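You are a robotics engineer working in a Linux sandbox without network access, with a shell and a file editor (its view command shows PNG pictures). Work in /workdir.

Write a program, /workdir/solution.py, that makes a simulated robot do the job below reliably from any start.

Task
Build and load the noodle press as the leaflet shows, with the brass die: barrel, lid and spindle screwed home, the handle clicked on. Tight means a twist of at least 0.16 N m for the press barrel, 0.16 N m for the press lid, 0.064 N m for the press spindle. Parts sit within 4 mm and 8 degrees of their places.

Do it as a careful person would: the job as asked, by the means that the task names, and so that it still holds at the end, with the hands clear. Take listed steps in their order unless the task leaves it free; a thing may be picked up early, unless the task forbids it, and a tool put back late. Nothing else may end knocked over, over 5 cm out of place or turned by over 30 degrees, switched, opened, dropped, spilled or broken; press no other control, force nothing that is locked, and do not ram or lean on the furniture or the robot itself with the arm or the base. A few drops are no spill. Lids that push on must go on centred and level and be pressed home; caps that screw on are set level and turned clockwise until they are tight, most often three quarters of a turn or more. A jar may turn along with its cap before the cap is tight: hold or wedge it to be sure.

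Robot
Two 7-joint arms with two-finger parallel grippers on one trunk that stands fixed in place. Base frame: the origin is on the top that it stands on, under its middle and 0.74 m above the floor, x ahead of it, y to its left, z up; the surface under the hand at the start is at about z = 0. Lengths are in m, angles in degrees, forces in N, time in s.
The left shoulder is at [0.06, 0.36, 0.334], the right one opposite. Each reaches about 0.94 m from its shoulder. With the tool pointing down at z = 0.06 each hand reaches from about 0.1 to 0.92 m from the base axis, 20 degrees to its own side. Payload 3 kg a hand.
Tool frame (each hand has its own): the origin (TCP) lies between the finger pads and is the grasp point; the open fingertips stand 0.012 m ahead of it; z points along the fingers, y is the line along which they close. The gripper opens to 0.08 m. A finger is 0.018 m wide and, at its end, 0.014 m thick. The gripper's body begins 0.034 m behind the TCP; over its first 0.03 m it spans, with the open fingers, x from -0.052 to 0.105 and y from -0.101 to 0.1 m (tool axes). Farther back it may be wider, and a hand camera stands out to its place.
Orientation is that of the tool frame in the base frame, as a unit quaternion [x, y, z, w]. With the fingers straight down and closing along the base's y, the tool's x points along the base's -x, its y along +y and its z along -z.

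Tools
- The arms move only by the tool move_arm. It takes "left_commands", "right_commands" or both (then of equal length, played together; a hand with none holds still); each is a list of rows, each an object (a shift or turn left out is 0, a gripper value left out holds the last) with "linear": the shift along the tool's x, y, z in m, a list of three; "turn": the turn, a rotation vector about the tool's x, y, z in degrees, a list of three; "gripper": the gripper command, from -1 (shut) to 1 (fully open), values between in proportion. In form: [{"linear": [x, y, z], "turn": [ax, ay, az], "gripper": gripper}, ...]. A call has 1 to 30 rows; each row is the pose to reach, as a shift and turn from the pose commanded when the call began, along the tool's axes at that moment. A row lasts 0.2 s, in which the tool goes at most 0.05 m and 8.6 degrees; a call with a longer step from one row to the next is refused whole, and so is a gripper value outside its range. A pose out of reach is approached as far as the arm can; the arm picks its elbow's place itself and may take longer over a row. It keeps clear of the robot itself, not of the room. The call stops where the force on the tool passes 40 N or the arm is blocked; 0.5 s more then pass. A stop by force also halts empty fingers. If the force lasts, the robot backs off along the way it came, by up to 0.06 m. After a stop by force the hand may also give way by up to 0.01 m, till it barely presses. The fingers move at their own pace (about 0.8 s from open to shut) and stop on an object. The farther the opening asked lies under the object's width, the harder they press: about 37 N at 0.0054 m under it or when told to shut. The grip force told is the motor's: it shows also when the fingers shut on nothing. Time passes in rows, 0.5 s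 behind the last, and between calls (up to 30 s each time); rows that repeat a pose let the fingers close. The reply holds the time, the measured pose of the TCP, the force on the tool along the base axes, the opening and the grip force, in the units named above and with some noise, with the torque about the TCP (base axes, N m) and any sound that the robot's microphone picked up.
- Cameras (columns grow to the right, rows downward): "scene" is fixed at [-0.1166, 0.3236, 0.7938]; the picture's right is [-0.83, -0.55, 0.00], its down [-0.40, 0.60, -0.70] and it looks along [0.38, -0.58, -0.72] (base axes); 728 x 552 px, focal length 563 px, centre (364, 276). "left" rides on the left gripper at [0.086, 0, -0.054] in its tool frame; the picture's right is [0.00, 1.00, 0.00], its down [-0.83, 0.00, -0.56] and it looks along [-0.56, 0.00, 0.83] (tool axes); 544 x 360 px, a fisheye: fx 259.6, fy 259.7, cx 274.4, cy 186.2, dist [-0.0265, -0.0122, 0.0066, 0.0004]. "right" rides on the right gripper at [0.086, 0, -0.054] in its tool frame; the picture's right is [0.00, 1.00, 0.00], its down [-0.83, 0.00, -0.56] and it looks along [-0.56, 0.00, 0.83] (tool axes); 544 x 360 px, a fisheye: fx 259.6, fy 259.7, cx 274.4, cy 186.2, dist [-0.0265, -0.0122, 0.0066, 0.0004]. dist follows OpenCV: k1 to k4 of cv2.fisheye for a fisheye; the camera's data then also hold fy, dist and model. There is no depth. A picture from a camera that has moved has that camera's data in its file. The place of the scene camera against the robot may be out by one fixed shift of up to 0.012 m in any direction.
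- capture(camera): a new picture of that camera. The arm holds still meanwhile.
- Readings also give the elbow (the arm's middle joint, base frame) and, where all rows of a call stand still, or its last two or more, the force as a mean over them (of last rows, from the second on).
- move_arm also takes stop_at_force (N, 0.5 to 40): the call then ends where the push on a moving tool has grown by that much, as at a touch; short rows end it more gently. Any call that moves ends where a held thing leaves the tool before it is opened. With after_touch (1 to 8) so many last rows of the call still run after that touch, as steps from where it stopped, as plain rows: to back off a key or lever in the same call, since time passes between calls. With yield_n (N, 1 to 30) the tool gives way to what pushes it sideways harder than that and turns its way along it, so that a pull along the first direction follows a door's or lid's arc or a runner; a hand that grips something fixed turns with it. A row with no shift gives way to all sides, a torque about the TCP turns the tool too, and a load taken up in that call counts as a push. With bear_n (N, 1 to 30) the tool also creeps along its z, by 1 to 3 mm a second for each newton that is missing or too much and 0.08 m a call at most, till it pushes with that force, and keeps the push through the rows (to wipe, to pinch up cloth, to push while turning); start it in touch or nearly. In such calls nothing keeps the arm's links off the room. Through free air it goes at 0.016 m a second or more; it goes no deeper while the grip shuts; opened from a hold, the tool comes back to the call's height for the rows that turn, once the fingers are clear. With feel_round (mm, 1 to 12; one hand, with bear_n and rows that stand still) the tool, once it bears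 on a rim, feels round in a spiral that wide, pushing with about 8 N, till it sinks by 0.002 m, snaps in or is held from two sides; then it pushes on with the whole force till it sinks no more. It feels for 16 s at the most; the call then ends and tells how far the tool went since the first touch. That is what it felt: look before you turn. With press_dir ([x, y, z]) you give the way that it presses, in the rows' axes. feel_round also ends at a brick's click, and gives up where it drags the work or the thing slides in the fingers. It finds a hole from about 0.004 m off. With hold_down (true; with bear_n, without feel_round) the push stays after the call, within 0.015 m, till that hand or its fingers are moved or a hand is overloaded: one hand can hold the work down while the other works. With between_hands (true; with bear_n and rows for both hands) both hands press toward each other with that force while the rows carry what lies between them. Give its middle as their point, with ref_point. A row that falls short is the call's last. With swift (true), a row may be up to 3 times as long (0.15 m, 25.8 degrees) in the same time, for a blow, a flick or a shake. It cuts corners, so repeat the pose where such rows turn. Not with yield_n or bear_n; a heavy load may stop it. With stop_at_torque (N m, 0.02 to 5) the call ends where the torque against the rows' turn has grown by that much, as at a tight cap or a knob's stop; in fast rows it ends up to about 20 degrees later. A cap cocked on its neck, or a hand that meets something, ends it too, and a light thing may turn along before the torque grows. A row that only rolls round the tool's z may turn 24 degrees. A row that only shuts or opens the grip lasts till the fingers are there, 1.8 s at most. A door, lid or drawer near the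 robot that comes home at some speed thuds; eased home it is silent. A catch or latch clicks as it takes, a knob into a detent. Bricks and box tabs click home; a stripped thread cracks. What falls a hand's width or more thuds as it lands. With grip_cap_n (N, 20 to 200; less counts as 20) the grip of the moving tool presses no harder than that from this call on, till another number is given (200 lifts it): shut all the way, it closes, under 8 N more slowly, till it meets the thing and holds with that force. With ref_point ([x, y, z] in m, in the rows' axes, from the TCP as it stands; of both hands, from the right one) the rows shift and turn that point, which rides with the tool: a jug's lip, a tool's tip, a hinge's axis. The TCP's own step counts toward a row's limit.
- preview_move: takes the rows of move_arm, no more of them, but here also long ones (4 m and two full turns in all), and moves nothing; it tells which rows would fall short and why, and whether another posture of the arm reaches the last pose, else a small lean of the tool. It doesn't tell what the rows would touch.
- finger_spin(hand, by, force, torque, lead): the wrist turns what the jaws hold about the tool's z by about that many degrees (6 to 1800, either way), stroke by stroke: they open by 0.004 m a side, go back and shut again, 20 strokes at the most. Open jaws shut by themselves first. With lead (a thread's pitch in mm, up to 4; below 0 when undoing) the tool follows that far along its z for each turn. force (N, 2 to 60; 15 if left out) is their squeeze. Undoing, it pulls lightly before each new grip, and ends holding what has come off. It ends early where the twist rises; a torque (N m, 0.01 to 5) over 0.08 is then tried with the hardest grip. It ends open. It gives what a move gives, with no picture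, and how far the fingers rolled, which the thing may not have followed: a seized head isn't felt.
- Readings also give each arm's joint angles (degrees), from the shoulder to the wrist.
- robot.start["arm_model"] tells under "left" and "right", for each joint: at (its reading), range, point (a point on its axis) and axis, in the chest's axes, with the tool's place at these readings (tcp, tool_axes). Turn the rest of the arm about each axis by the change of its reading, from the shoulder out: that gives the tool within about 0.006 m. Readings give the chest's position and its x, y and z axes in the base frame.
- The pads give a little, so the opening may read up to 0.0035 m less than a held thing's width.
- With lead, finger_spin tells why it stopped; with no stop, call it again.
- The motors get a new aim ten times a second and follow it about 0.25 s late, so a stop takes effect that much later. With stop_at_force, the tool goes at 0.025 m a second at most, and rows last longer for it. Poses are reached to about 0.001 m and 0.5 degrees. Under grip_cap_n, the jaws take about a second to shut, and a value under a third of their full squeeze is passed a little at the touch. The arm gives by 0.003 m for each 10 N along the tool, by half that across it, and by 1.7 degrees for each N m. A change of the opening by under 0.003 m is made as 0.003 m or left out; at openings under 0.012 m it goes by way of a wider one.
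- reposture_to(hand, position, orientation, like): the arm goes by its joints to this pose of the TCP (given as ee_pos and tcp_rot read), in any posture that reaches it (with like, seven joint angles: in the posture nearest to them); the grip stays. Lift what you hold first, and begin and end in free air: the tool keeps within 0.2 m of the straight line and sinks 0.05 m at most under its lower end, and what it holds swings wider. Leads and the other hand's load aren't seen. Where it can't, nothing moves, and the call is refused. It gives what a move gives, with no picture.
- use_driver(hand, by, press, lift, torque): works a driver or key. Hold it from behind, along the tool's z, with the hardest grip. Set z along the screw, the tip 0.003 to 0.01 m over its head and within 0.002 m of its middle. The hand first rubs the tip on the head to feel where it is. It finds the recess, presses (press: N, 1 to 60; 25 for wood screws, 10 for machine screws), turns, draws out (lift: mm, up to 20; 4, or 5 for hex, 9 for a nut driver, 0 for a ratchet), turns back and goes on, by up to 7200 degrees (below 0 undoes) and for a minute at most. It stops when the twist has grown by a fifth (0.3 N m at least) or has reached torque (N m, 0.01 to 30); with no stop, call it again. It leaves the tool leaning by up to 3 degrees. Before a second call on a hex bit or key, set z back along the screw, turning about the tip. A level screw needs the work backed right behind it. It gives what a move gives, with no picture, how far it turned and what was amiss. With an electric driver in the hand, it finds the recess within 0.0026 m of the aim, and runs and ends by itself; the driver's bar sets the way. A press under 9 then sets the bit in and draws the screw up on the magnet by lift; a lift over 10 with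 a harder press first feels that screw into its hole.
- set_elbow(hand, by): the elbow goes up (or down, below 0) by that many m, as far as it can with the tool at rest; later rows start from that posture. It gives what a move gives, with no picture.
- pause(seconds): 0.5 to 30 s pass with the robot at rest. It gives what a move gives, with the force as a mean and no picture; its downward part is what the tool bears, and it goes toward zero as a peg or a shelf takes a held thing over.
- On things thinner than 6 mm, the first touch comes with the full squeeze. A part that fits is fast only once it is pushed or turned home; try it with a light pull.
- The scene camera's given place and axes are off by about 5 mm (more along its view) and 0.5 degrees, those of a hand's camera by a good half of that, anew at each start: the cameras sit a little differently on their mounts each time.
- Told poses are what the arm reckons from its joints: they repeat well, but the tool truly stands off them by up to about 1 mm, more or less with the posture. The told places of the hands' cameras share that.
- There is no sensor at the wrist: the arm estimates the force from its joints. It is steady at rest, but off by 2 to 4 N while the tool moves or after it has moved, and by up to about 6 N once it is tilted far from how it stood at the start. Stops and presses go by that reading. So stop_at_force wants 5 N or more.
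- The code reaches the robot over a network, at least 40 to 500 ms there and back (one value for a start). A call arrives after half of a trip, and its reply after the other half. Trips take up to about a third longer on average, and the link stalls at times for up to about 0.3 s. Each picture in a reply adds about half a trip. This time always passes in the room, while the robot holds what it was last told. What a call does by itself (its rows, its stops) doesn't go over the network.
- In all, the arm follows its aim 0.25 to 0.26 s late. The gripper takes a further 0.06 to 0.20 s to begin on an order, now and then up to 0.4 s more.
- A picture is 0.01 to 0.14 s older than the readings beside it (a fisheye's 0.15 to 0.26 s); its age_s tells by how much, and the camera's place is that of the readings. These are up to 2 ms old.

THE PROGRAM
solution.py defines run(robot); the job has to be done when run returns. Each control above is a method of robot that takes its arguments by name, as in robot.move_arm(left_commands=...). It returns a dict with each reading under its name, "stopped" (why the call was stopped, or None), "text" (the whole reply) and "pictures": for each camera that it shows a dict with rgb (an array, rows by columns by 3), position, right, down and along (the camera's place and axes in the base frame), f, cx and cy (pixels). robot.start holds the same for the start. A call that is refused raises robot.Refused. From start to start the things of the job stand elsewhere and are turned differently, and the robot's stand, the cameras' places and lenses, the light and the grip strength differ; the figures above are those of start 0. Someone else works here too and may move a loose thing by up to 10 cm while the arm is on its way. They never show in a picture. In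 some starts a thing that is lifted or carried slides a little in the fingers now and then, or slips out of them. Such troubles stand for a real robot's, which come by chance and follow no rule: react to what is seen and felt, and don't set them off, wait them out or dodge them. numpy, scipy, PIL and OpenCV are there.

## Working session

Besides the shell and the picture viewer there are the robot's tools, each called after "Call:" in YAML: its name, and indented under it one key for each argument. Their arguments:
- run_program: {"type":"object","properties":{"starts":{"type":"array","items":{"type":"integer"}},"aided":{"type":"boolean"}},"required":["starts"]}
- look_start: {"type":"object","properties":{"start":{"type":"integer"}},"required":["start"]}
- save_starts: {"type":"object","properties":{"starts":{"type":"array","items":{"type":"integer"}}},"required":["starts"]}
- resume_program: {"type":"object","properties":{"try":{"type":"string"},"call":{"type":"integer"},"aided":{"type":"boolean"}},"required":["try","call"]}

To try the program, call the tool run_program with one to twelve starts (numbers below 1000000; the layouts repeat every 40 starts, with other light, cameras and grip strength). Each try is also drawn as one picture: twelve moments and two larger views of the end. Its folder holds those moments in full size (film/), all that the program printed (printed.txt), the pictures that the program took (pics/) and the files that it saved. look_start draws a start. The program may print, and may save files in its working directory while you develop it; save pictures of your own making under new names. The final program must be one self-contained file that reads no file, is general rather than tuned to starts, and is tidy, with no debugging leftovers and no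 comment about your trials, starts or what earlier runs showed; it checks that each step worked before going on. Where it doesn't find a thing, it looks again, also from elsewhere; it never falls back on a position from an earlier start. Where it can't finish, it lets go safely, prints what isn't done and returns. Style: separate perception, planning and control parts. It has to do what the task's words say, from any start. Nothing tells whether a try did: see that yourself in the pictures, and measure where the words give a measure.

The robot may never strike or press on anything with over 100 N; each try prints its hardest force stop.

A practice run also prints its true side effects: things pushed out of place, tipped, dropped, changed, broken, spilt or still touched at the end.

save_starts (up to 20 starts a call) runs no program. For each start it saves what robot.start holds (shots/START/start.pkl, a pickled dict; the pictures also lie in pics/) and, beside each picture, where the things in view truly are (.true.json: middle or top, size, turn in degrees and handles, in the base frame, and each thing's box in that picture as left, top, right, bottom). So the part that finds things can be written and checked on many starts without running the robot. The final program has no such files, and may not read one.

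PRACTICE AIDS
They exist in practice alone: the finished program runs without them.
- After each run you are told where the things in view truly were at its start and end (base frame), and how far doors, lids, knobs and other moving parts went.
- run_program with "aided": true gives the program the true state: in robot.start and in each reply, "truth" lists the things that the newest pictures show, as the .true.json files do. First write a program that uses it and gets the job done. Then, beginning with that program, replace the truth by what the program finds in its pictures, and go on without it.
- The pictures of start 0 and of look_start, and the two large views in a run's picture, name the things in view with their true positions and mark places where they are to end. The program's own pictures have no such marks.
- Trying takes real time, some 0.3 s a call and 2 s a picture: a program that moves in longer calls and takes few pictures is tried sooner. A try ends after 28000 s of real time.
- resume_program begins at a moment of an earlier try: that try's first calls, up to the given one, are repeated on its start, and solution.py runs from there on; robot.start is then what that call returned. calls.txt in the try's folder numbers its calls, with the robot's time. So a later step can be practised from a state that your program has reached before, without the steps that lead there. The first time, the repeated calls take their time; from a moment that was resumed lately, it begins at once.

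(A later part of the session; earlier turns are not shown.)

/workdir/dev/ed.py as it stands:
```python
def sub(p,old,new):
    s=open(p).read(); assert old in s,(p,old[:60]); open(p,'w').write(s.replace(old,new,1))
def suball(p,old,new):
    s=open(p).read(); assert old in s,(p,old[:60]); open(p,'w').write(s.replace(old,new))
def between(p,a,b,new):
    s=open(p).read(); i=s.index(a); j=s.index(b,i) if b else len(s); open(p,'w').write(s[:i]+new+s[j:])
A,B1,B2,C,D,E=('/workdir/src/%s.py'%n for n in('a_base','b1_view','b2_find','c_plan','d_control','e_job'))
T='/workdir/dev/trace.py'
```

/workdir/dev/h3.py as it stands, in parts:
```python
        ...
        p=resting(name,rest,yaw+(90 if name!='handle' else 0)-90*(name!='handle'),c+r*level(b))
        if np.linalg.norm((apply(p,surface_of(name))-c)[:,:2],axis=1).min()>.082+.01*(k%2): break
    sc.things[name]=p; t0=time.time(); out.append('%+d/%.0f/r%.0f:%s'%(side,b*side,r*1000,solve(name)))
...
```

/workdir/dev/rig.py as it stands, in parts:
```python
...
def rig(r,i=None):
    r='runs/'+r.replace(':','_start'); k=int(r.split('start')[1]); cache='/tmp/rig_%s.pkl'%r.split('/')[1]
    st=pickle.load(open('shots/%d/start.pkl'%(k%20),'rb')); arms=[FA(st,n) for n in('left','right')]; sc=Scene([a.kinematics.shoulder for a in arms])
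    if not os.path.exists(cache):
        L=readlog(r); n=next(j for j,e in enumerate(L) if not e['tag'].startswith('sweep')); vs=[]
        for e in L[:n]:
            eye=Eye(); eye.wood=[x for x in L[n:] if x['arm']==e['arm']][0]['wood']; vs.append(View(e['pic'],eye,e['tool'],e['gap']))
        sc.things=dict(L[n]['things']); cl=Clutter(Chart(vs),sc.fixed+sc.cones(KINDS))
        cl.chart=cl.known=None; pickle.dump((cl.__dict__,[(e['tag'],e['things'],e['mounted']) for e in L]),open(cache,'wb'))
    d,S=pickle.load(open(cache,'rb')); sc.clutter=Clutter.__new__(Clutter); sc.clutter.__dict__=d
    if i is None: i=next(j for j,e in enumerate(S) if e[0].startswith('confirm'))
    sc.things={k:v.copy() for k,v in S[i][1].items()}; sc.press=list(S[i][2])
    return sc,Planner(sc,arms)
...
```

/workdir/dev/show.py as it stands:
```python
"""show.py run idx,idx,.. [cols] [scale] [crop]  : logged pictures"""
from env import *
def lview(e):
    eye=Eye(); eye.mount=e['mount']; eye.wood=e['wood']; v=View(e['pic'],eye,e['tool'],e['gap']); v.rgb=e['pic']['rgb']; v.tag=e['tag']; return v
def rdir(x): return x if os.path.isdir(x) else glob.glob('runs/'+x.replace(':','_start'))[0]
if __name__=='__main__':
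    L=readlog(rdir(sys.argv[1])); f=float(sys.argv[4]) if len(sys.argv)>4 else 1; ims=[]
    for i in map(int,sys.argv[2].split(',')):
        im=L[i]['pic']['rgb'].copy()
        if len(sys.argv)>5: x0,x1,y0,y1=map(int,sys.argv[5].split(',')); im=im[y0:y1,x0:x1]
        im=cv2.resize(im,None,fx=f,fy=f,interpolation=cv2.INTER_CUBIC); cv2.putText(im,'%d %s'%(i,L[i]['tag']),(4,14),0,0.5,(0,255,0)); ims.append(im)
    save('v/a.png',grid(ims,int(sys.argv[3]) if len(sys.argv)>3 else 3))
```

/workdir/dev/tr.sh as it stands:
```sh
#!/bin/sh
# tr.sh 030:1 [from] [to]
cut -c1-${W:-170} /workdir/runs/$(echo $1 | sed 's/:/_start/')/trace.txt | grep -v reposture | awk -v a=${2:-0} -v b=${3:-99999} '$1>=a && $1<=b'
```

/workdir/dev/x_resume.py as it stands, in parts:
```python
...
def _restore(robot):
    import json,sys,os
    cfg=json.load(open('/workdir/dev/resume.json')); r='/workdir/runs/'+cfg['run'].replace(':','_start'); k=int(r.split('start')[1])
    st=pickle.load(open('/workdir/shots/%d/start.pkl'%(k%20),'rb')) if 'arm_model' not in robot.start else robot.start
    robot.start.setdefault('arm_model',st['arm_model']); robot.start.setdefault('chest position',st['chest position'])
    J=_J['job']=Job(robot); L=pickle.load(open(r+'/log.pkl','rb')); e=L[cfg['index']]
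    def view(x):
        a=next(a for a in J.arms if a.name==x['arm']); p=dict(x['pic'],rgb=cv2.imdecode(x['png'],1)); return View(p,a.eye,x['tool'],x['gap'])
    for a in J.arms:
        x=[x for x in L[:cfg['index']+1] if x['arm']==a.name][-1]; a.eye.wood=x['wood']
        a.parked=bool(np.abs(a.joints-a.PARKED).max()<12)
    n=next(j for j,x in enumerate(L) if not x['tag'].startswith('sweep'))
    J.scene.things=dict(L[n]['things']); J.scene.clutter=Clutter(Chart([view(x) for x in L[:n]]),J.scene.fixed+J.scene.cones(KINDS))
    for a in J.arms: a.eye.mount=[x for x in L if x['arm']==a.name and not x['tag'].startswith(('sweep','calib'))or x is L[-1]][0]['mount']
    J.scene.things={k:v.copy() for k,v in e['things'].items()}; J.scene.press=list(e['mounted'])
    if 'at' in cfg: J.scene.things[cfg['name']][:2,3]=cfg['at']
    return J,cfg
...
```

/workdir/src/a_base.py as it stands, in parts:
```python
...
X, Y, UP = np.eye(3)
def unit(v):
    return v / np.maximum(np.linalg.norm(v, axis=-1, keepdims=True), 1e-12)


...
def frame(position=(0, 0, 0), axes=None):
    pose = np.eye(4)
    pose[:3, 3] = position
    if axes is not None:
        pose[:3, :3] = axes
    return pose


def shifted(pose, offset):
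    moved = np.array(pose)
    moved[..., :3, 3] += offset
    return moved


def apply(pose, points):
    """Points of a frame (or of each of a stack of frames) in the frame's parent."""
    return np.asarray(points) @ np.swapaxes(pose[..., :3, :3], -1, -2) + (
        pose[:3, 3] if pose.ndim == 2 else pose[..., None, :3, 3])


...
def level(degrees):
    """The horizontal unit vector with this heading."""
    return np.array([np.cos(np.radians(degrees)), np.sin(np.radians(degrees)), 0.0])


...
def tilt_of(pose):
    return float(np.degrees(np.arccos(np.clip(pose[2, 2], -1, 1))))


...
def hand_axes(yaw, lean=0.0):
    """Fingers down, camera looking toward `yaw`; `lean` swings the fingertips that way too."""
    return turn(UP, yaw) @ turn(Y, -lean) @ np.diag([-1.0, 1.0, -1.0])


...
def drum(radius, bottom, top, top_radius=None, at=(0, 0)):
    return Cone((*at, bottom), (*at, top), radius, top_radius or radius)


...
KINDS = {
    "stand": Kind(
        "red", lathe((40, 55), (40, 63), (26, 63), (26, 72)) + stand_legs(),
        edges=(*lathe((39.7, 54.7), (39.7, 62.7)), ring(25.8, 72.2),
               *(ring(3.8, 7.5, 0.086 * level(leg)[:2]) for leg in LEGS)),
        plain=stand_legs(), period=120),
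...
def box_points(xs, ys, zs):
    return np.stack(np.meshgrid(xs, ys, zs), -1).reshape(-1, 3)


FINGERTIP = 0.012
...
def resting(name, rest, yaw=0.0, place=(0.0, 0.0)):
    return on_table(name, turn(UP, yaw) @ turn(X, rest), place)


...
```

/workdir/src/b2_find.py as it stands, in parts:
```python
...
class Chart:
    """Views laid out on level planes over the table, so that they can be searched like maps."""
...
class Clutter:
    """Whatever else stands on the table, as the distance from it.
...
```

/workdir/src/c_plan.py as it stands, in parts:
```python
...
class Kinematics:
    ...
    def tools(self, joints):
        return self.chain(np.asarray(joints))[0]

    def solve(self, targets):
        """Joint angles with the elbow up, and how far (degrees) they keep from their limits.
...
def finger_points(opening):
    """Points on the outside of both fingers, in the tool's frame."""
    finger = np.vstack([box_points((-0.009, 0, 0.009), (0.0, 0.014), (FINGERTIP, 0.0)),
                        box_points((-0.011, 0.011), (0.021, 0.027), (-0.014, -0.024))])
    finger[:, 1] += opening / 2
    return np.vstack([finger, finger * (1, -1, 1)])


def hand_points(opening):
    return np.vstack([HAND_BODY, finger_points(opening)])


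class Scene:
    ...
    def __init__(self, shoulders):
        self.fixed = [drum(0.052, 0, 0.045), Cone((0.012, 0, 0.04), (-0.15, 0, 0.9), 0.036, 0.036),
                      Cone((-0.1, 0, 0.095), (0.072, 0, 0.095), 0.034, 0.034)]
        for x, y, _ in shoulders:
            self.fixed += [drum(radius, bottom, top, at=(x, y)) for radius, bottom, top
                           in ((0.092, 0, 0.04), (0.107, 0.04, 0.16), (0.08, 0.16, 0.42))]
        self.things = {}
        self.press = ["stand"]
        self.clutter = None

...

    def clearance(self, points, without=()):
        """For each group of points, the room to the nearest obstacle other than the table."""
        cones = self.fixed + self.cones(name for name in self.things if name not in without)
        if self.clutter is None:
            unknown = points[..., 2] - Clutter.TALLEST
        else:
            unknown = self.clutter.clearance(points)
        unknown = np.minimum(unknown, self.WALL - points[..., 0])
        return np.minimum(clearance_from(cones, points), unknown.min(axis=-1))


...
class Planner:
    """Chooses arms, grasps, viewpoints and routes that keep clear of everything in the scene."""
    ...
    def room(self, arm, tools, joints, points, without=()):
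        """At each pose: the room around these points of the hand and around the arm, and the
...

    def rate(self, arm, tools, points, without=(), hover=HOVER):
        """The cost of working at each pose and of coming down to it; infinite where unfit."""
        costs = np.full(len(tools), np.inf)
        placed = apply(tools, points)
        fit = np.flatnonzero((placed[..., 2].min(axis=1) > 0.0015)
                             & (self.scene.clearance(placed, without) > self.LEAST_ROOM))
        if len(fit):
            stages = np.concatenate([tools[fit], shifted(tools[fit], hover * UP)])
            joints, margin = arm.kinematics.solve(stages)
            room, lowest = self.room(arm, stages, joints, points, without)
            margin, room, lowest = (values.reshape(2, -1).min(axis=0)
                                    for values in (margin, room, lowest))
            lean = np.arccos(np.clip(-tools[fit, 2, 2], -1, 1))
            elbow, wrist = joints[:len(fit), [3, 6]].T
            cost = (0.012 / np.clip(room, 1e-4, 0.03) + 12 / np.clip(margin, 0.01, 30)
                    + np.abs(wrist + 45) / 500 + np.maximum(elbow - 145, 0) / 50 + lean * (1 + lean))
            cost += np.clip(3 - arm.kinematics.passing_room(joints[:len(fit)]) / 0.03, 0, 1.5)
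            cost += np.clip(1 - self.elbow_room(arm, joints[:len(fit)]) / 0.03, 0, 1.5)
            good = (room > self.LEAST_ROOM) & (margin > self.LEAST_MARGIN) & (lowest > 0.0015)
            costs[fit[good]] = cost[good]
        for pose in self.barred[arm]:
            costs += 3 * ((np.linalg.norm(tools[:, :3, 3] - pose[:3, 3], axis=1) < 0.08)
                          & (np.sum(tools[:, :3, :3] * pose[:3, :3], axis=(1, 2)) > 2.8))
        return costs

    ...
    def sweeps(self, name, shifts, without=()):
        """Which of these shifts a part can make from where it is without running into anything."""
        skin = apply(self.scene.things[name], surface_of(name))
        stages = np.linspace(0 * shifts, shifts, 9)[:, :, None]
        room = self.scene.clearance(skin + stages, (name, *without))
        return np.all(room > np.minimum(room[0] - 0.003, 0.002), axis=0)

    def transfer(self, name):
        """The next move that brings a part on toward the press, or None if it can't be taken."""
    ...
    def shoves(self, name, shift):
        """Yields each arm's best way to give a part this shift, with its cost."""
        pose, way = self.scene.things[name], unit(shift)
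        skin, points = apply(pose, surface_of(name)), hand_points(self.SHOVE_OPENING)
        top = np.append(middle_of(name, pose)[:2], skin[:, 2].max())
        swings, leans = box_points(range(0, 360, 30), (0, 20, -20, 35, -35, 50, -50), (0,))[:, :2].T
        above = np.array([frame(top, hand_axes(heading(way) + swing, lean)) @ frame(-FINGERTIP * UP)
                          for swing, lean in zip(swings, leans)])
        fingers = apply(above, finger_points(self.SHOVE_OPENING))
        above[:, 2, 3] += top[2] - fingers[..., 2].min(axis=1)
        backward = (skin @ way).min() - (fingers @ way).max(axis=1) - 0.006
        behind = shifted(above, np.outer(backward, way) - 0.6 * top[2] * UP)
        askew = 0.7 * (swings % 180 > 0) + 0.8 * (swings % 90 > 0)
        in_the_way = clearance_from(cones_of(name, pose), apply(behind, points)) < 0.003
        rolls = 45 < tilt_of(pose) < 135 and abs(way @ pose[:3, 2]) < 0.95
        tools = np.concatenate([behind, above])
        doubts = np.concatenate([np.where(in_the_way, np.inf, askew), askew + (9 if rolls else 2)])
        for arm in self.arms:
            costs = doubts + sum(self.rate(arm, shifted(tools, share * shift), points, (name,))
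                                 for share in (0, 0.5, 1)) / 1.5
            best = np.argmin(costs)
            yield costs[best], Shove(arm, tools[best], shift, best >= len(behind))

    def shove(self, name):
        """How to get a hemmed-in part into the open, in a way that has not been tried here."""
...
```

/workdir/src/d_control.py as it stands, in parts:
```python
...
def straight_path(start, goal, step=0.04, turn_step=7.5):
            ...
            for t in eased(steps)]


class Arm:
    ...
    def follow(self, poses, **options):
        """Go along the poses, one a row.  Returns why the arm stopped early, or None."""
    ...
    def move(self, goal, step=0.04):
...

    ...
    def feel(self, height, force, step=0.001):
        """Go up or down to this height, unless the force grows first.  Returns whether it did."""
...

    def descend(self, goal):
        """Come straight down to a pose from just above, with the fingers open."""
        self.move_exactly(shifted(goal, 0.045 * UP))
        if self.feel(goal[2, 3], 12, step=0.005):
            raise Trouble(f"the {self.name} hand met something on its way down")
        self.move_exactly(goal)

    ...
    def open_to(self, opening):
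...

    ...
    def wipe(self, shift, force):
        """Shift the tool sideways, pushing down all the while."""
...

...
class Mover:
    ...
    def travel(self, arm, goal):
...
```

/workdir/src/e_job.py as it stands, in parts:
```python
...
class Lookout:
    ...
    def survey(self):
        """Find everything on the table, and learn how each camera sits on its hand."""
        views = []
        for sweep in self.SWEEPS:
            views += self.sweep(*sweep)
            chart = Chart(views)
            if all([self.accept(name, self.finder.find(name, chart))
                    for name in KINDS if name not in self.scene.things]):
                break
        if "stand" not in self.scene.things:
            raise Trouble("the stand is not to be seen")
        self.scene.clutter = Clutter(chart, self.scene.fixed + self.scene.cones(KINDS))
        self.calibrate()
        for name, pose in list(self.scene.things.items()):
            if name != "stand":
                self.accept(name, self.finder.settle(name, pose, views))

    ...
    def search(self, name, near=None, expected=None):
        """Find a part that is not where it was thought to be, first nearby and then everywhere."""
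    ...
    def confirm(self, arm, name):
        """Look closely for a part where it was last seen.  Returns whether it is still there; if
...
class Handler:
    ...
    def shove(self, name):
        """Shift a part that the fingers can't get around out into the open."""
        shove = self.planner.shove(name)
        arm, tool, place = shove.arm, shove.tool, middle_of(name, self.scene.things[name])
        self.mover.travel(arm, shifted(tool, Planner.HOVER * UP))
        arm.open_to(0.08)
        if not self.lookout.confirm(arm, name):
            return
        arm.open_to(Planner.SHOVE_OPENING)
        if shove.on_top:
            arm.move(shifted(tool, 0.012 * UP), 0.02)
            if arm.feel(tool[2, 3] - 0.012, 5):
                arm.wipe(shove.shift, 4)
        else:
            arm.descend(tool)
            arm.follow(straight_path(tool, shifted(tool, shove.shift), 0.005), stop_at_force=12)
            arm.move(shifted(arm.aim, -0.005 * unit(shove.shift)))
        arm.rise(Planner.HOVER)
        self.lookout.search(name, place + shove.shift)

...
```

```bash
cd /workdir && cat > /tmp/e1.py <<'EOF'
exec(open('/workdir/dev/ed.py').read())
sub(C,'''        for x, y, _ in shoulders:
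            self.fixed += [drum(radius, bottom, top, at=(x, y)) for radius, bottom, top
                           in ((0.092, 0, 0.04), (0.107, 0.04, 0.16), (0.08, 0.16, 0.42))]
''','''        for x, y, _ in shoulders:
            self.fixed += [drum(0.092, 0, 0.16, at=(x, y)), drum(0.08, 0.16, 0.42, at=(x, y))]
        self.guards = [drum(0.107, 0.04, 0.16, at=(x, y)) for x, y, _ in shoulders]
''')
sub(C,'''    def clearance(self, points, without=()):
        """For each group of points, the room to the nearest obstacle other than the table."""
        cones = self.fixed + self.cones(name for name in self.things if name not in without)
''','''    def clearance(self, points, without=(), guarded=True):
        """For each group of points, the room to the nearest obstacle other than the table.  The
        guards are the berth that the robot gives its own feet."""
        cones = self.fixed + self.guards * guarded
        cones += self.cones(name for name in self.things if name not in without)
''')
sub(C,'''self.scene.clearance(skin + stages, (name, *without))''','''self.scene.clearance(skin + stages, (name, *without), guarded=False)''')
sub(C,'''    def rate(self, arm, tools, points, without=(), hover=HOVER):
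        """The cost of working at each pose and of coming down to it; infinite where unfit."""''','''    def rate(self, arm, tools, points, without=(), hover=HOVER, lengthwise=False):
        """The cost of working at each pose and of coming to it, from above or along the fingers;
        infinite where unfit."""''')
sub(C,'''            stages = np.concatenate([tools[fit], shifted(tools[fit], hover * UP)])
''','''            back = -tools[fit, :3, 2] if lengthwise else UP
            stages = np.concatenate([tools[fit], shifted(tools[fit], hover * back)])
''')
sub(C,'''            costs = doubts + sum(self.rate(arm, shifted(tools, share * shift), points, (name,))
                                 for share in (0, 0.5, 1)) / 1.5''','''            costs = doubts + sum(self.rate(arm, shifted(tools, share * shift), points, (name,),
                                           lengthwise=True) for share in (0, 0.5, 1)) / 1.5''')
sub(C,'''box_points(range(0, 360, 30), (0, 20, -20, 35, -35, 50, -50), (0,))''','''box_points(range(0, 360, 30), (0, 20, -20, 35, -35, 50, -50, 60), (0,))''')
between(E,'''        self.mover.travel(arm, shifted(tool, Planner.HOVER * UP))
        arm.open_to(0.08)''','''        self.lookout.search(name, place + shove.shift)''','''        back = -Planner.HOVER * tool[:3, 2]
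        self.mover.travel(arm, shifted(tool, back + 0.012 * UP))
        arm.open_to(0.08)
        if not self.lookout.confirm(arm, name):
            return
        arm.open_to(Planner.SHOVE_OPENING)
        if shove.on_top:
            arm.ease(shifted(tool, 0.007 * UP))
            if arm.feel(tool[2, 3] - 0.012, 5):
                arm.wipe(shove.shift, 4)
        elif arm.ease(tool):
            arm.ease(shifted(tool, shove.shift))
            arm.move(shifted(arm.aim, -0.005 * unit(shove.shift)))
        arm.move(shifted(arm.aim, back + 0.012 * UP), 0.02)
''')
sub(D,'''    def descend(self, goal):''','''    def ease(self, goal):
        """Go slowly to a pose, unless the hand meets something firm.  Returns whether it got there."""
        return not self.follow(straight_path(self.aim, goal, 0.005), stop_at_force=12)

    def descend(self, goal):''')
sub(E,'''Clutter(chart, self.scene.fixed + self.scene.cones(KINDS))''','''Clutter(chart, self.scene.fixed + self.scene.guards + self.scene.cones(KINDS))''')
sub('/workdir/dev/x_resume.py','''J.scene.fixed+J.scene.cones''','''J.scene.fixed+J.scene.guards+J.scene.cones''')
sub('/workdir/dev/rig.py','''Clutter(Chart(vs),sc.fixed+sc.cones''','''Clutter(Chart(vs),sc.fixed+sc.guards+sc.cones''')
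sub('/workdir/dev/h3.py','''>.082+.01*(k%2)''','''>.096''')
EOF
python3 /tmp/e1.py; python3 - <<'EOF'
import sys; sys.path.insert(0,'dev')
from show import *
from rig import rig,plot
sc,pl=rig('056:48',63)
for p,y in (((.163,-.2993),94),((.1658,-.3114),100),((.165,-.387),65)):
    sc.things['handle']=resting('handle',0,y,np.array(p)); t=pl.transfer('handle')
    if t: print('take',t.grasp.arm.name,t.rest is None)
    else:
        try: s=pl.shove('handle'); print(s.arm.name,s.on_top,s.shift,180-tilt_of(s.tool))
        except Trouble as e: print(e)
EOF
(python3 dev/h3.py handle 0 10 & python3 dev/h3.py barrel 0 10; wait); (python3 dev/h3.py dough 0 8 & python3 dev/h3.py lid 0 8; wait)
```

```text
take left False
left False [ 0.0061 -0.0345  0.    ] 20.00000000000003
the handle can't be taken where it lies
barrel +1/-32/r144:P -1/-44/r140:P +1/32/r122:sdT +1/44/r144:P -1/65/r126:sdP +1/51/r124:dP -1/11/r140:dP -1/-24/r128:dP -1/16/r142:dP +1/26/r124:dT
handle +1/-32/r128:T -1/-44/r122:sdP +1/32/r110:sssT +1/44/r130:T -1/65/r110:x +1/51/r110:sssT -1/11/r128:T -1/-24/r110:ssssx -1/16/r130:T +1/26/r110:ssssx
lid +1/-32/r126:dP -1/-44/r126:dsP +1/6/r132:dP +1/-70/r126:dP +1/-45/r132:dP +1/-28/r126:dP -1/-24/r126:dP +1/-16/r126:dP
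dough +1/-32/r128:dsssx -1/-44/r116:x +1/6/r128:dT +1/-70/r116:dP +1/-45/r126:dT +1/-28/r116:dP -1/-24/r116:x +1/-16/r116:dP
```

```bash
cd /workdir && sed -i 's/drum(0.107, 0.04, 0.16, at/drum(0.107, 0.047, 0.16, at/' src/c_plan.py && python3 - <<'EOF'
import sys; sys.path.insert(0,'dev')
from show import *
from rig import rig,plot
sc,pl=rig('056:48',63)
for p,y in (((.1658,-.3114),100),((.165,-.387),65)):
    sc.things['handle']=resting('handle',0,y,np.array(p)); t=pl.transfer('handle')
    if t: print('take',t.grasp.arm.name,t.rest is None)
    else:
        try: s=pl.shove('handle'); print(s.arm.name,s.on_top,s.shift,180-tilt_of(s.tool))
        except Trouble as e: print(e)
pose=sc.things['handle']; way=level(-25); pts=hand_points(.018); arm=pl.arms[1]
print(pl.sweeps('handle',np.array([.035*level(a) for a in range(-55,40,30)])))
for lean in (35,50,60):
    t=frame((.165,-.387,.023),hand_axes(155,lean))@frame(-FINGERTIP*UP); t[2,3]+=.023-apply(t,finger_points(.018))[:,2].min()
    for sh in (0,.035):
        st=np.array([shifted(t,sh*way),shifted(t,sh*way-.06*t[:3,2])]); j,m=arm.kinematics.solve(st); room,low=pl.room(arm,st,j,pts,('handle',))
        print(lean,sh,m,room,low,j[0].round())
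EOF
```

```text
left False [ 0.0061 -0.0345  0.    ] 20.00000000000003
the handle can't be taken where it lies
[ True  True  True  True]
35 0 [-1. -1.] [-0.0124  0.022 ] [0.0226 0.0717] [ -18.    1.   -0.  174.    8.   33. -180.]
35 0.035 [-1.     10.0483] [0.0226 0.0416] [0.0226 0.0717] [ -19.    5.    0.  174.    6.   35. -180.]
50 0 [13.7623 29.8217] [0.0039 0.0397] [-0.0042  0.0344] [ -20.   13.    0.  169.    5.   48. -180.]
50 0.035 [29.1774 29.8851] [0.0305 0.0747] [-0.0042  0.0344] [ -21.   14.    0.  164.    4.   52. -180.]
60 0 [28.8065 29.5556] [0.0059 0.047 ] [-0.0236  0.0064] [ -20.   20.    0.  162.    5.   58. -180.]
60 0.035 [29.148  29.6736] [0.0312 0.082 ] [-0.0236  0.0064] [ -21.   22.    0.  157.    4.   62. -180.]
```

```bash
cd /workdir && sed -i 's/(0, 20, -20, 35, -35, 50, -50, 60), (0,))/(0, 20, -20, 35, -35, 46, -50, 55), (0,))/' src/c_plan.py && python3 - <<'EOF'
import sys; sys.path.insert(0,'dev')
from show import *
from rig import rig,plot
sc,pl=rig('056:48',63)
for p,y in (((.1658,-.3114),100),((.165,-.387),65)):
    sc.things['handle']=resting('handle',0,y,np.array(p)); t=pl.transfer('handle')
    if t: print('take',t.grasp.arm.name,t.rest is None)
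    else:
        try: s=pl.shove('handle'); print(s.arm.name,s.on_top,s.shift,180-tilt_of(s.tool))
        except Trouble as e: print(e)
pose=sc.things['handle']; way=level(-25); pts=hand_points(.018); arm=pl.arms[1]
for lean in (42,44,46,48):
    t=frame((.165,-.387,.023),hand_axes(155,lean))@frame(-FINGERTIP*UP); t[2,3]+=.023-apply(t,finger_points(.018))[:,2].min()
    for sh in (0,):
        st=np.array([shifted(t,sh*way),shifted(t,sh*way-.06*t[:3,2])]); j,m=arm.kinematics.solve(st); room,low=pl.room(arm,st,j,pts,('handle',))
        print(lean,sh,m,room,low,j[0].round())
EOF
```

```text
left False [ 0.0061 -0.0345  0.    ] 20.00000000000003
the handle can't be taken where it lies
42 0 [-1.     10.0964] [-0.0031  0.033 ] [0.01   0.0546] [ -19.    7.   -0.  174.    6.   40. -180.]
44 0 [ 0.947  15.2516] [-0.0004  0.0347] [0.0064 0.0496] [ -19.    8.    0.  174.    6.   42. -180.]
46 0 [ 5.2157 20.3802] [0.0022 0.0364] [0.0028 0.0445] [ -19.   10.    0.  172.    6.   44. -180.]
48 0 [ 9.4885 25.4831] [0.0035 0.0381] [-0.0007  0.0395] [ -20.   11.    0.  171.    6.   46. -180.]
```

```bash
cd /workdir && sed -i 's/drum(0.107, 0.047, 0.16, at/drum(0.107, 0.05, 0.16, at/' src/c_plan.py && awk '$2>1204 && $2<1216' runs/060_start48/calls.txt | tr '\n' ';' | cut -c1-700; echo '{"run":"056:48","index":61,"name":"handle","count":6,"at":[0.2,-0.38],"tilts":[100,150,170]}' > dev/resume.json; dev/mk.sh "dev/x_resume.py dev/x_loop.py"
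```

```text
552 1205.0 s pause;553 1206.1 s pause;554 1207.2 s pause;555 1208.0 s move_arm;556 1209.6 s move_arm;557 1209.8 s preview_move;558 1215.5 s move_arm;559 1215.6 s capture;560 1215.8 s preview_move;
```

Call:
resume_program:
  try: "060_start48"
  call: 556
  aided: true

```text
start 48: the program ran to its end; ended at 2081 s after 468 calls; force stops 0; side effects: none; picture: runs/063_start48/film.png
truly, at the start (base frame, m): brass vermicelli die middle [0.313, -0.268, 0.007], turned -30.0 degrees; rice dough roll middle [0.454, 0.144, 0.034], turned 81.0 degrees; press piston middle [0.453, -0.429, 0.012], turned 105.0 degrees; press barrel middle [0.296, -0.036, 0.03], turned 56.0 degrees; press lid middle [0.222, -0.165, 0.019], turned -20.0 degrees; press spindle middle [0.467, -0.249, 0.056], turned -51.0 degrees; press handle middle [0.199, -0.569, 0.012], turned 32.0 degrees; leaflet middle [0.651, -0.276, 0.133], turned -95.0 degrees; spindle block middle [0.467, -0.249, 0.015], turned 129.0 degrees; dough saucer middle [0.454, 0.144, 0.007], turned 81.0 degrees; steel ribbon die middle [0.26, 0.08, 0.007], turned -90.0 degrees
truly, at the end (base frame, m): press barrel middle [0.31, -0.16, 0.108], turned 30.0 degrees; press lid middle [0.31, -0.16, 0.162], turned -80.0 degrees; press spindle middle [0.31, -0.16, 0.217], turned -52.0 degrees; press handle middle [0.31, -0.16, 0.264], turned 90.0 degrees
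done
```

```bash
cd /workdir && W=150 dev/tr.sh 063:48 | grep -v -e "move_arm stopped in row 1 " -e RECOVER -e "slipped out" -e elbow -e "see .* block" | cut -c1-125 | head -70
```

```text
1225.6  see 1 handle 0.00 False err [-392.0, 586.0, -1.5] tilt 0/88 yaw 0/-160.0
1238.2  on_press 3 0.12/0.02 moved [-0.3, 2.2, -9.1] 25.6 deg err [-81.3, 427.2, 260.6] tilt 0/88 yaw 116/-160.0 gap 0.0794 
1238.2  on_press 3 0.11/0.02 moved [-5.3, -2.9, -3.9] 0.1 deg err [-75.4, 423.0, 269.4] tilt 0/88 yaw 90/-160.0 gap 0.0794 
1282.5  see 11 handle 0.62 True err [-0.0, 1.4, 0.0] tilt 90/88 yaw 20/-160.0
1282.5  plan handle right press lean 22->81 open 0.038 cost 3.9 cpu 1.1
1307.6  see 12 handle 0.61 True err [-1.2, 0.3, 0.0] tilt 90/88 yaw 19/-160.0
1317.2  gripped 13 0.39/1.00 moved [-0.4, 0.0, -0.1] 0.0 deg err [-1.5, -0.9, -0.0] tilt 90/88 yaw 19/-160.0 gap 0.0174 
1331.0  slide 14 0.41 [1.2, 0.0, 0.9] 4.1 deg err [-0.4, -1.1, -0.1] tilt 1/2 yaw -86/91.0 (before err [0.0, 0.2, 0.0] tilt 0
1342.4 DROP handle tilt 141 [400.0, -440.0, 136.8]
1368.5  see 16 handle 0.71 True err [0.6, 0.1, -0.0] tilt 180/180 yaw 84/-96.0
1368.5  plan handle right table [0.347, -0.425, 0.041] tilt 132 lean 10->38 open 0.038 cost 4.3 cpu 5.5
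1384.8  see 17 handle 0.60 True err [0.0, -1.5, -0.0] tilt 180/180 yaw 84/-96.0
1393.8  gripped 18 0.38/1.00 moved [0.1, 0.0, -0.0] 0.0 deg err [0.2, -1.4, -0.0] tilt 180/180 yaw 84/-96.0 gap 0.0174 
1403.2  slide 19 0.48 [-0.0, 0.0, 0.2] 0.1 deg err [-0.5, 1.2, 1.0] tilt 132/132 yaw -126/53.0 (before err [-0.4, 1.1, 1.2] t
1408.5   feel False to 0.0382 at [362.5, -399.6, 38.2] part z 0.0403 [-1.3, 0.1, -1.3]
1422.2  see 21 handle 0.78 True err [0.3, -0.2, -0.0] tilt 180/180 yaw -125/55.0
1422.2  plan handle right table [0.349, -0.421, 0.041] tilt 132 lean 10->38 open 0.038 cost 4.5 cpu 5.7
1433.5  see 22 handle 0.53 True err [-0.0, -0.2, -0.5] tilt 0/180 yaw -125/55.0
1433.5  plan handle right press lean 15->15 open 0.044 cost 3.2 cpu 0.2
1443.0  see 23 handle 0.66 True err [-1.1, -1.6, -0.0] tilt 180/180 yaw -125/55.0
1443.0  plan handle right table [0.349, -0.421, 0.041] tilt 132 lean 10->38 open 0.038 cost 4.5 cpu 5.8
1458.1  see 24 handle 0.59 True err [0.3, 0.0, -0.0] tilt 180/180 yaw -125/55.0
1467.0  gripped 25 0.42/1.00 moved [-1.0, 0.0, -0.0] 0.0 deg err [1.7, 0.9, 0.0] tilt 180/180 yaw -125/56.0 gap 0.0177 
1476.6  slide 26 0.49 [-0.2, 0.0, 0.4] 0.1 deg err [-0.7, -1.1, 1.3] tilt 132/132 yaw 85/-94.0 (before err [-0.4, -1.0, 1.6] 
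1482.0   feel False to 0.0379 at [343.0, -450.5, 38.0] part z 0.0405 [-3.1, -0.4, -0.8]
1497.1  see 28 handle 0.70 True err [0.3, 0.7, -0.0] tilt 180/180 yaw 82/-98.0
1497.1  plan handle right table [0.343, -0.428, 0.045] tilt 132 lean 22->42 open 0.038 cost 4.1 cpu 5.8
1512.4  see 29 handle 0.75 True err [-0.1, -1.0, -0.0] tilt 180/180 yaw 82/-98.0
1527.1  gripped 30 0.42/1.00 moved [0.1, 0.0, 0.1] 0.0 deg err [0.2, -1.8, 0.1] tilt 180/180 yaw 82/-100.0 gap 0.0170 
1535.2  slide 31 0.47 [-0.2, 0.0, 0.2] 0.2 deg err [0.2, 1.1, 0.4] tilt 132/132 yaw -158/21.0 (before err [0.2, 0.9, 0.6] til
1540.4   feel False to 0.0432 at [370.1, -415.7, 43.8] part z 0.0446 [-1.9, -0.1, -1.6]
1553.8  see 33 handle 0.74 True err [0.7, 0.4, -0.0] tilt 180/180 yaw -162/19.0
1553.8  plan handle right table [0.348, -0.422, 0.041] tilt 132 lean 10->38 open 0.038 cost 3.8 cpu 6.2
1565.9  see 34 handle 0.58 True err [0.3, -0.3, -0.0] tilt 180/180 yaw -162/19.0
1576.0  gripped 35 0.39/1.00 moved [-1.4, 0.0, 0.0] 0.0 deg err [1.6, 0.3, 0.0] tilt 180/180 yaw -162/19.0 gap 0.0177 
1584.4  slide 36 0.50 [-0.2, 0.0, 0.8] 0.8 deg err [-1.0, -1.4, 0.7] tilt 132/132 yaw 79/-100.0 (before err [-0.5, -1.1, 1.3]
1589.7   feel False to 0.0379 at [339.7, -450.0, 37.4] part z 0.0404 [-2.2, -0.3, -0.6]
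1604.8  see 38 handle 0.74 True err [-0.1, -0.6, -0.0] tilt 180/180 yaw 80/-100.0
1604.8  plan handle right table [0.343, -0.428, 0.045] tilt 132 lean 22->42 open 0.038 cost 4.1 cpu 5.9
1620.4  see 39 handle 0.75 True err [-0.2, -1.4, -0.0] tilt 180/180 yaw 80/-100.0
1632.2  gripped 40 0.43/1.00 moved [-0.1, 0.0, -0.1] 0.0 deg err [0.1, -1.4, 0.1] tilt 180/180 yaw 80/-102.0 gap 0.0170 
1634.0    move_arm stopped in row 6 (right hand): the held thing left the tool; the commanded   
1658.3  see 42 handle 0.65 True err [0.9, -0.3, -0.0] tilt 180/180 yaw 77/-103.0
1658.3  plan handle right table [0.398, -0.488, 0.045] tilt 132 lean 22->42 open 0.038 cost 4.3 cpu 5.7
1675.0  see 43 handle 0.00 False err [-27.3, -97.0, -0.5] tilt 0/180 yaw 71/-103.0
1686.4  see 45 handle 0.64 True err [0.8, -0.5, -0.0] tilt 180/180 yaw 77/-103.0
1686.4  plan handle right table [0.328, -0.422, 0.041] tilt 132 lean 10->38 open 0.038 cost 4.7 cpu 5.7
1697.3  see 46 handle 0.58 True err [0.1, -0.2, -0.0] tilt 180/180 yaw 77/-103.0
1706.3  gripped 47 0.51/1.00 moved [-1.2, 0.0, -0.0] 0.0 deg err [0.4, 1.0, 0.0] tilt 180/180 yaw 77/-103.0 gap 0.0174 
1717.0  slide 48 0.47 [-0.4, 0.0, 0.5] 0.1 deg err [-0.4, 0.1, 0.7] tilt 132/132 yaw -103/77.0 (before err [-0.1, 0.4, 1.0] t
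1722.3   feel False to 0.0376 at [332.7, -391.7, 37.0] part z 0.0396 [-1.5, 0.8, -0.8]
1737.4  see 50 handle 0.65 True err [0.3, -0.2, -0.0] tilt 180/180 yaw 81/82.0
1737.4  plan handle right table [0.399, -0.428, 0.045] tilt 132 lean 22->42 open 0.038 cost 4.7 cpu 5.7
1752.5  see 51 handle 0.74 True err [-0.1, -1.4, -0.0] tilt 180/180 yaw 81/82.0
1765.6  gripped 52 0.45/1.00 moved [0.0, 0.0, 0.0] 0.0 deg err [0.6, -1.4, 0.1] tilt 180/180 yaw 81/80.0 gap 0.0170 
1773.0  slide 53 0.50 [-0.1, 0.0, 0.2] 0.1 deg err [1.0, 0.3, 0.8] tilt 132/132 yaw 171/171.0 (before err [1.0, 0.2, 1.0] til
1778.4   feel False to 0.0434 at [428.7, -431.1, 43.4] part z 0.0440 [-1.5, 0.7, -0.7]
1792.7  see 55 handle 0.69 True err [0.3, 0.2, -0.5] tilt 0/0 yaw -2/178.0
1792.7  plan handle right press lean 0->0 open 0.044 cost 3.6 cpu 0.2
1802.0  see 56 handle 0.58 True err [0.4, -1.0, -0.5] tilt 0/0 yaw -2/178.0
1811.7  gripped 57 0.42/1.00 moved [-1.4, 0.0, -0.0] 0.0 deg err [1.8, -0.8, -0.5] tilt 0/0 yaw -2/178.0 gap 0.0251 
1820.1  slide 58 0.40 [0.3, 0.0, -0.1] 0.4 deg err [-0.3, 0.8, -0.7] tilt 0/0 yaw 90/-90.0 (before err [-0.3, 1.0, -0.8] tilt
1829.9 DROP handle tilt 81 [340.0, -360.0, 160.8]
1853.4  see 60 handle 0.66 True err [1.4, 0.1, 0.0] tilt 90/90 yaw 68/69.0
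1853.4  plan handle right press lean 41->98 open 0.038 cost 5.0 cpu 0.5
1864.6  see 61 handle 0.66 True err [0.7, -1.3, 0.0] tilt 90/90 yaw 69/69.0
1874.2  gripped 62 0.36/1.00 moved [3.7, 0.0, 3.1] 0.0 deg err [1.9, 3.4, 0.1] tilt 90/90 yaw 69/67.0 gap 0.0167 
1874.2 TROUBLE the handle does not sit between the fingers as it should
1889.1  see 64 handle 0.59 True err [1.0, -0.2, 0.0] tilt 90/88 yaw 67/67.0
1889.1  plan handle right press lean 10->80 open 0.038 cost 7.0 cpu 0.5
```

```bash
cd /workdir && ls && wc -l src/*.py && cat dev/mk.sh && cat dev/x_loop.py && cat dev/x_resume.py
```

```text
dev
pics
runs
shots
solution.py
src
src_041
src_047
src_050
start0
trace.txt
v
   303 src/a_base.py
   271 src/b1_view.py
   361 src/b2_find.py
   600 src/c_plan.py
   324 src/d_control.py
   480 src/e_job.py
  2339 total
#!/bin/sh
cd /workdir; cat src/*.py dev/trace.py $1 > solution.py; python3 -c "import solution"


# dev only: let the part fall again and again, in random attitudes
_rng=np.random.default_rng(); _set_in=Handler.set_in
def _fall(self,arm,goal):
    n=arm.grasp.name; pl=self.planner; pts,_=pl.burden(arm); best=None
    self.carry(arm,shifted(goal,.06*UP))
    want=_rng.choice(_J['cfg'].get('tilts',[70,90,120,170])); h=_rng.uniform(.04,.08)
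    for spot in pl.spots(n,np.array([.38,.25*arm.side,0]),3):
        axes=[hand_axes(y,l)@turn(X,r) for y in range(0,360,45) for l in range(-90,91,30) for r in ((-80,-60,0,60,80) if n=='handle' else (0,))]
        tools=np.array([frame(spot,a) for a in axes]); tools[:,2,3]+=h-apply(tools,pts)[...,2].min(axis=1)
        tilt=np.array([tilt_of(t@arm.grasp.in_hand) for t in tools])
        c=pl.rate(arm,tools,pts,(n,))*.2+np.abs(tilt-want)/10+_rng.uniform(0,1,len(tools))+3*(np.abs(tools[:,2,1])>.9)+20*(n=='handle')*(np.abs((tools@arm.grasp.in_hand)[:,2,0])>.75)
        if best is None or c.min()<best[0]: best=(c.min(),tools[np.argmin(c)])
    self.mover.travel(arm,best[1]); _t('DROP',n,'tilt %.0f'%tilt_of(best[1]@arm.grasp.in_hand),_r(best[1][:3,3]))
    g=arm.grasp; arm.open_to(.08); arm.grasp=g; arm.check_hold()
def _body(J,cfg):
    _J['cfg']=cfg; Handler.set_in=_fall; n=cfg['name']
    for k in range(cfg.get('count',6)):
        try: J.recover(n); J.handler.bring(n)
        except Trouble as t:
            if 'not to be seen' in str(t): raise
    Handler.set_in=_set_in; J.recover(n); J.fit(n)


# dev only: go on from a logged state (dev/resume.json: run, index, name)
def _restore(robot):
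    import json,sys,os
    cfg=json.load(open('/workdir/dev/resume.json')); r='/workdir/runs/'+cfg['run'].replace(':','_start'); k=int(r.split('start')[1])
    st=pickle.load(open('/workdir/shots/%d/start.pkl'%(k%20),'rb')) if 'arm_model' not in robot.start else robot.start
    robot.start.setdefault('arm_model',st['arm_model']); robot.start.setdefault('chest position',st['chest position'])
    J=_J['job']=Job(robot); L=pickle.load(open(r+'/log.pkl','rb')); e=L[cfg['index']]
    def view(x):
        a=next(a for a in J.arms if a.name==x['arm']); p=dict(x['pic'],rgb=cv2.imdecode(x['png'],1)); return View(p,a.eye,x['tool'],x['gap'])
    for a in J.arms:
        x=[x for x in L[:cfg['index']+1] if x['arm']==a.name][-1]; a.eye.wood=x['wood']
        a.parked=bool(np.abs(a.joints-a.PARKED).max()<12)
    n=next(j for j,x in enumerate(L) if not x['tag'].startswith('sweep'))
    J.scene.things=dict(L[n]['things']); J.scene.clutter=Clutter(Chart([view(x) for x in L[:n]]),J.scene.fixed+J.scene.guards+J.scene.cones(KINDS))
    for a in J.arms: a.eye.mount=[x for x in L if x['arm']==a.name and not x['tag'].startswith(('sweep','calib'))or x is L[-1]][0]['mount']
    J.scene.things={k:v.copy() for k,v in e['things'].items()}; J.scene.press=list(e['mounted'])
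    if 'at' in cfg: J.scene.things[cfg['name']][:2,3]=cfg['at']
    return J,cfg
def _body(J,cfg):
    names=list(PARTS); J.recover(cfg['name'])
    for n in names[names.index(cfg['name']):]: J.fit(n)
def run(robot):
    J,cfg=_restore(robot); _J['name']=cfg['name']
    try:
        try: _body(J,cfg); print('done')
        except Trouble as t: print('Stopped',t)
        J.withdraw()
    finally:
        _t('END'); pickle.dump(_LOG,open('log.pkl','wb'))
```

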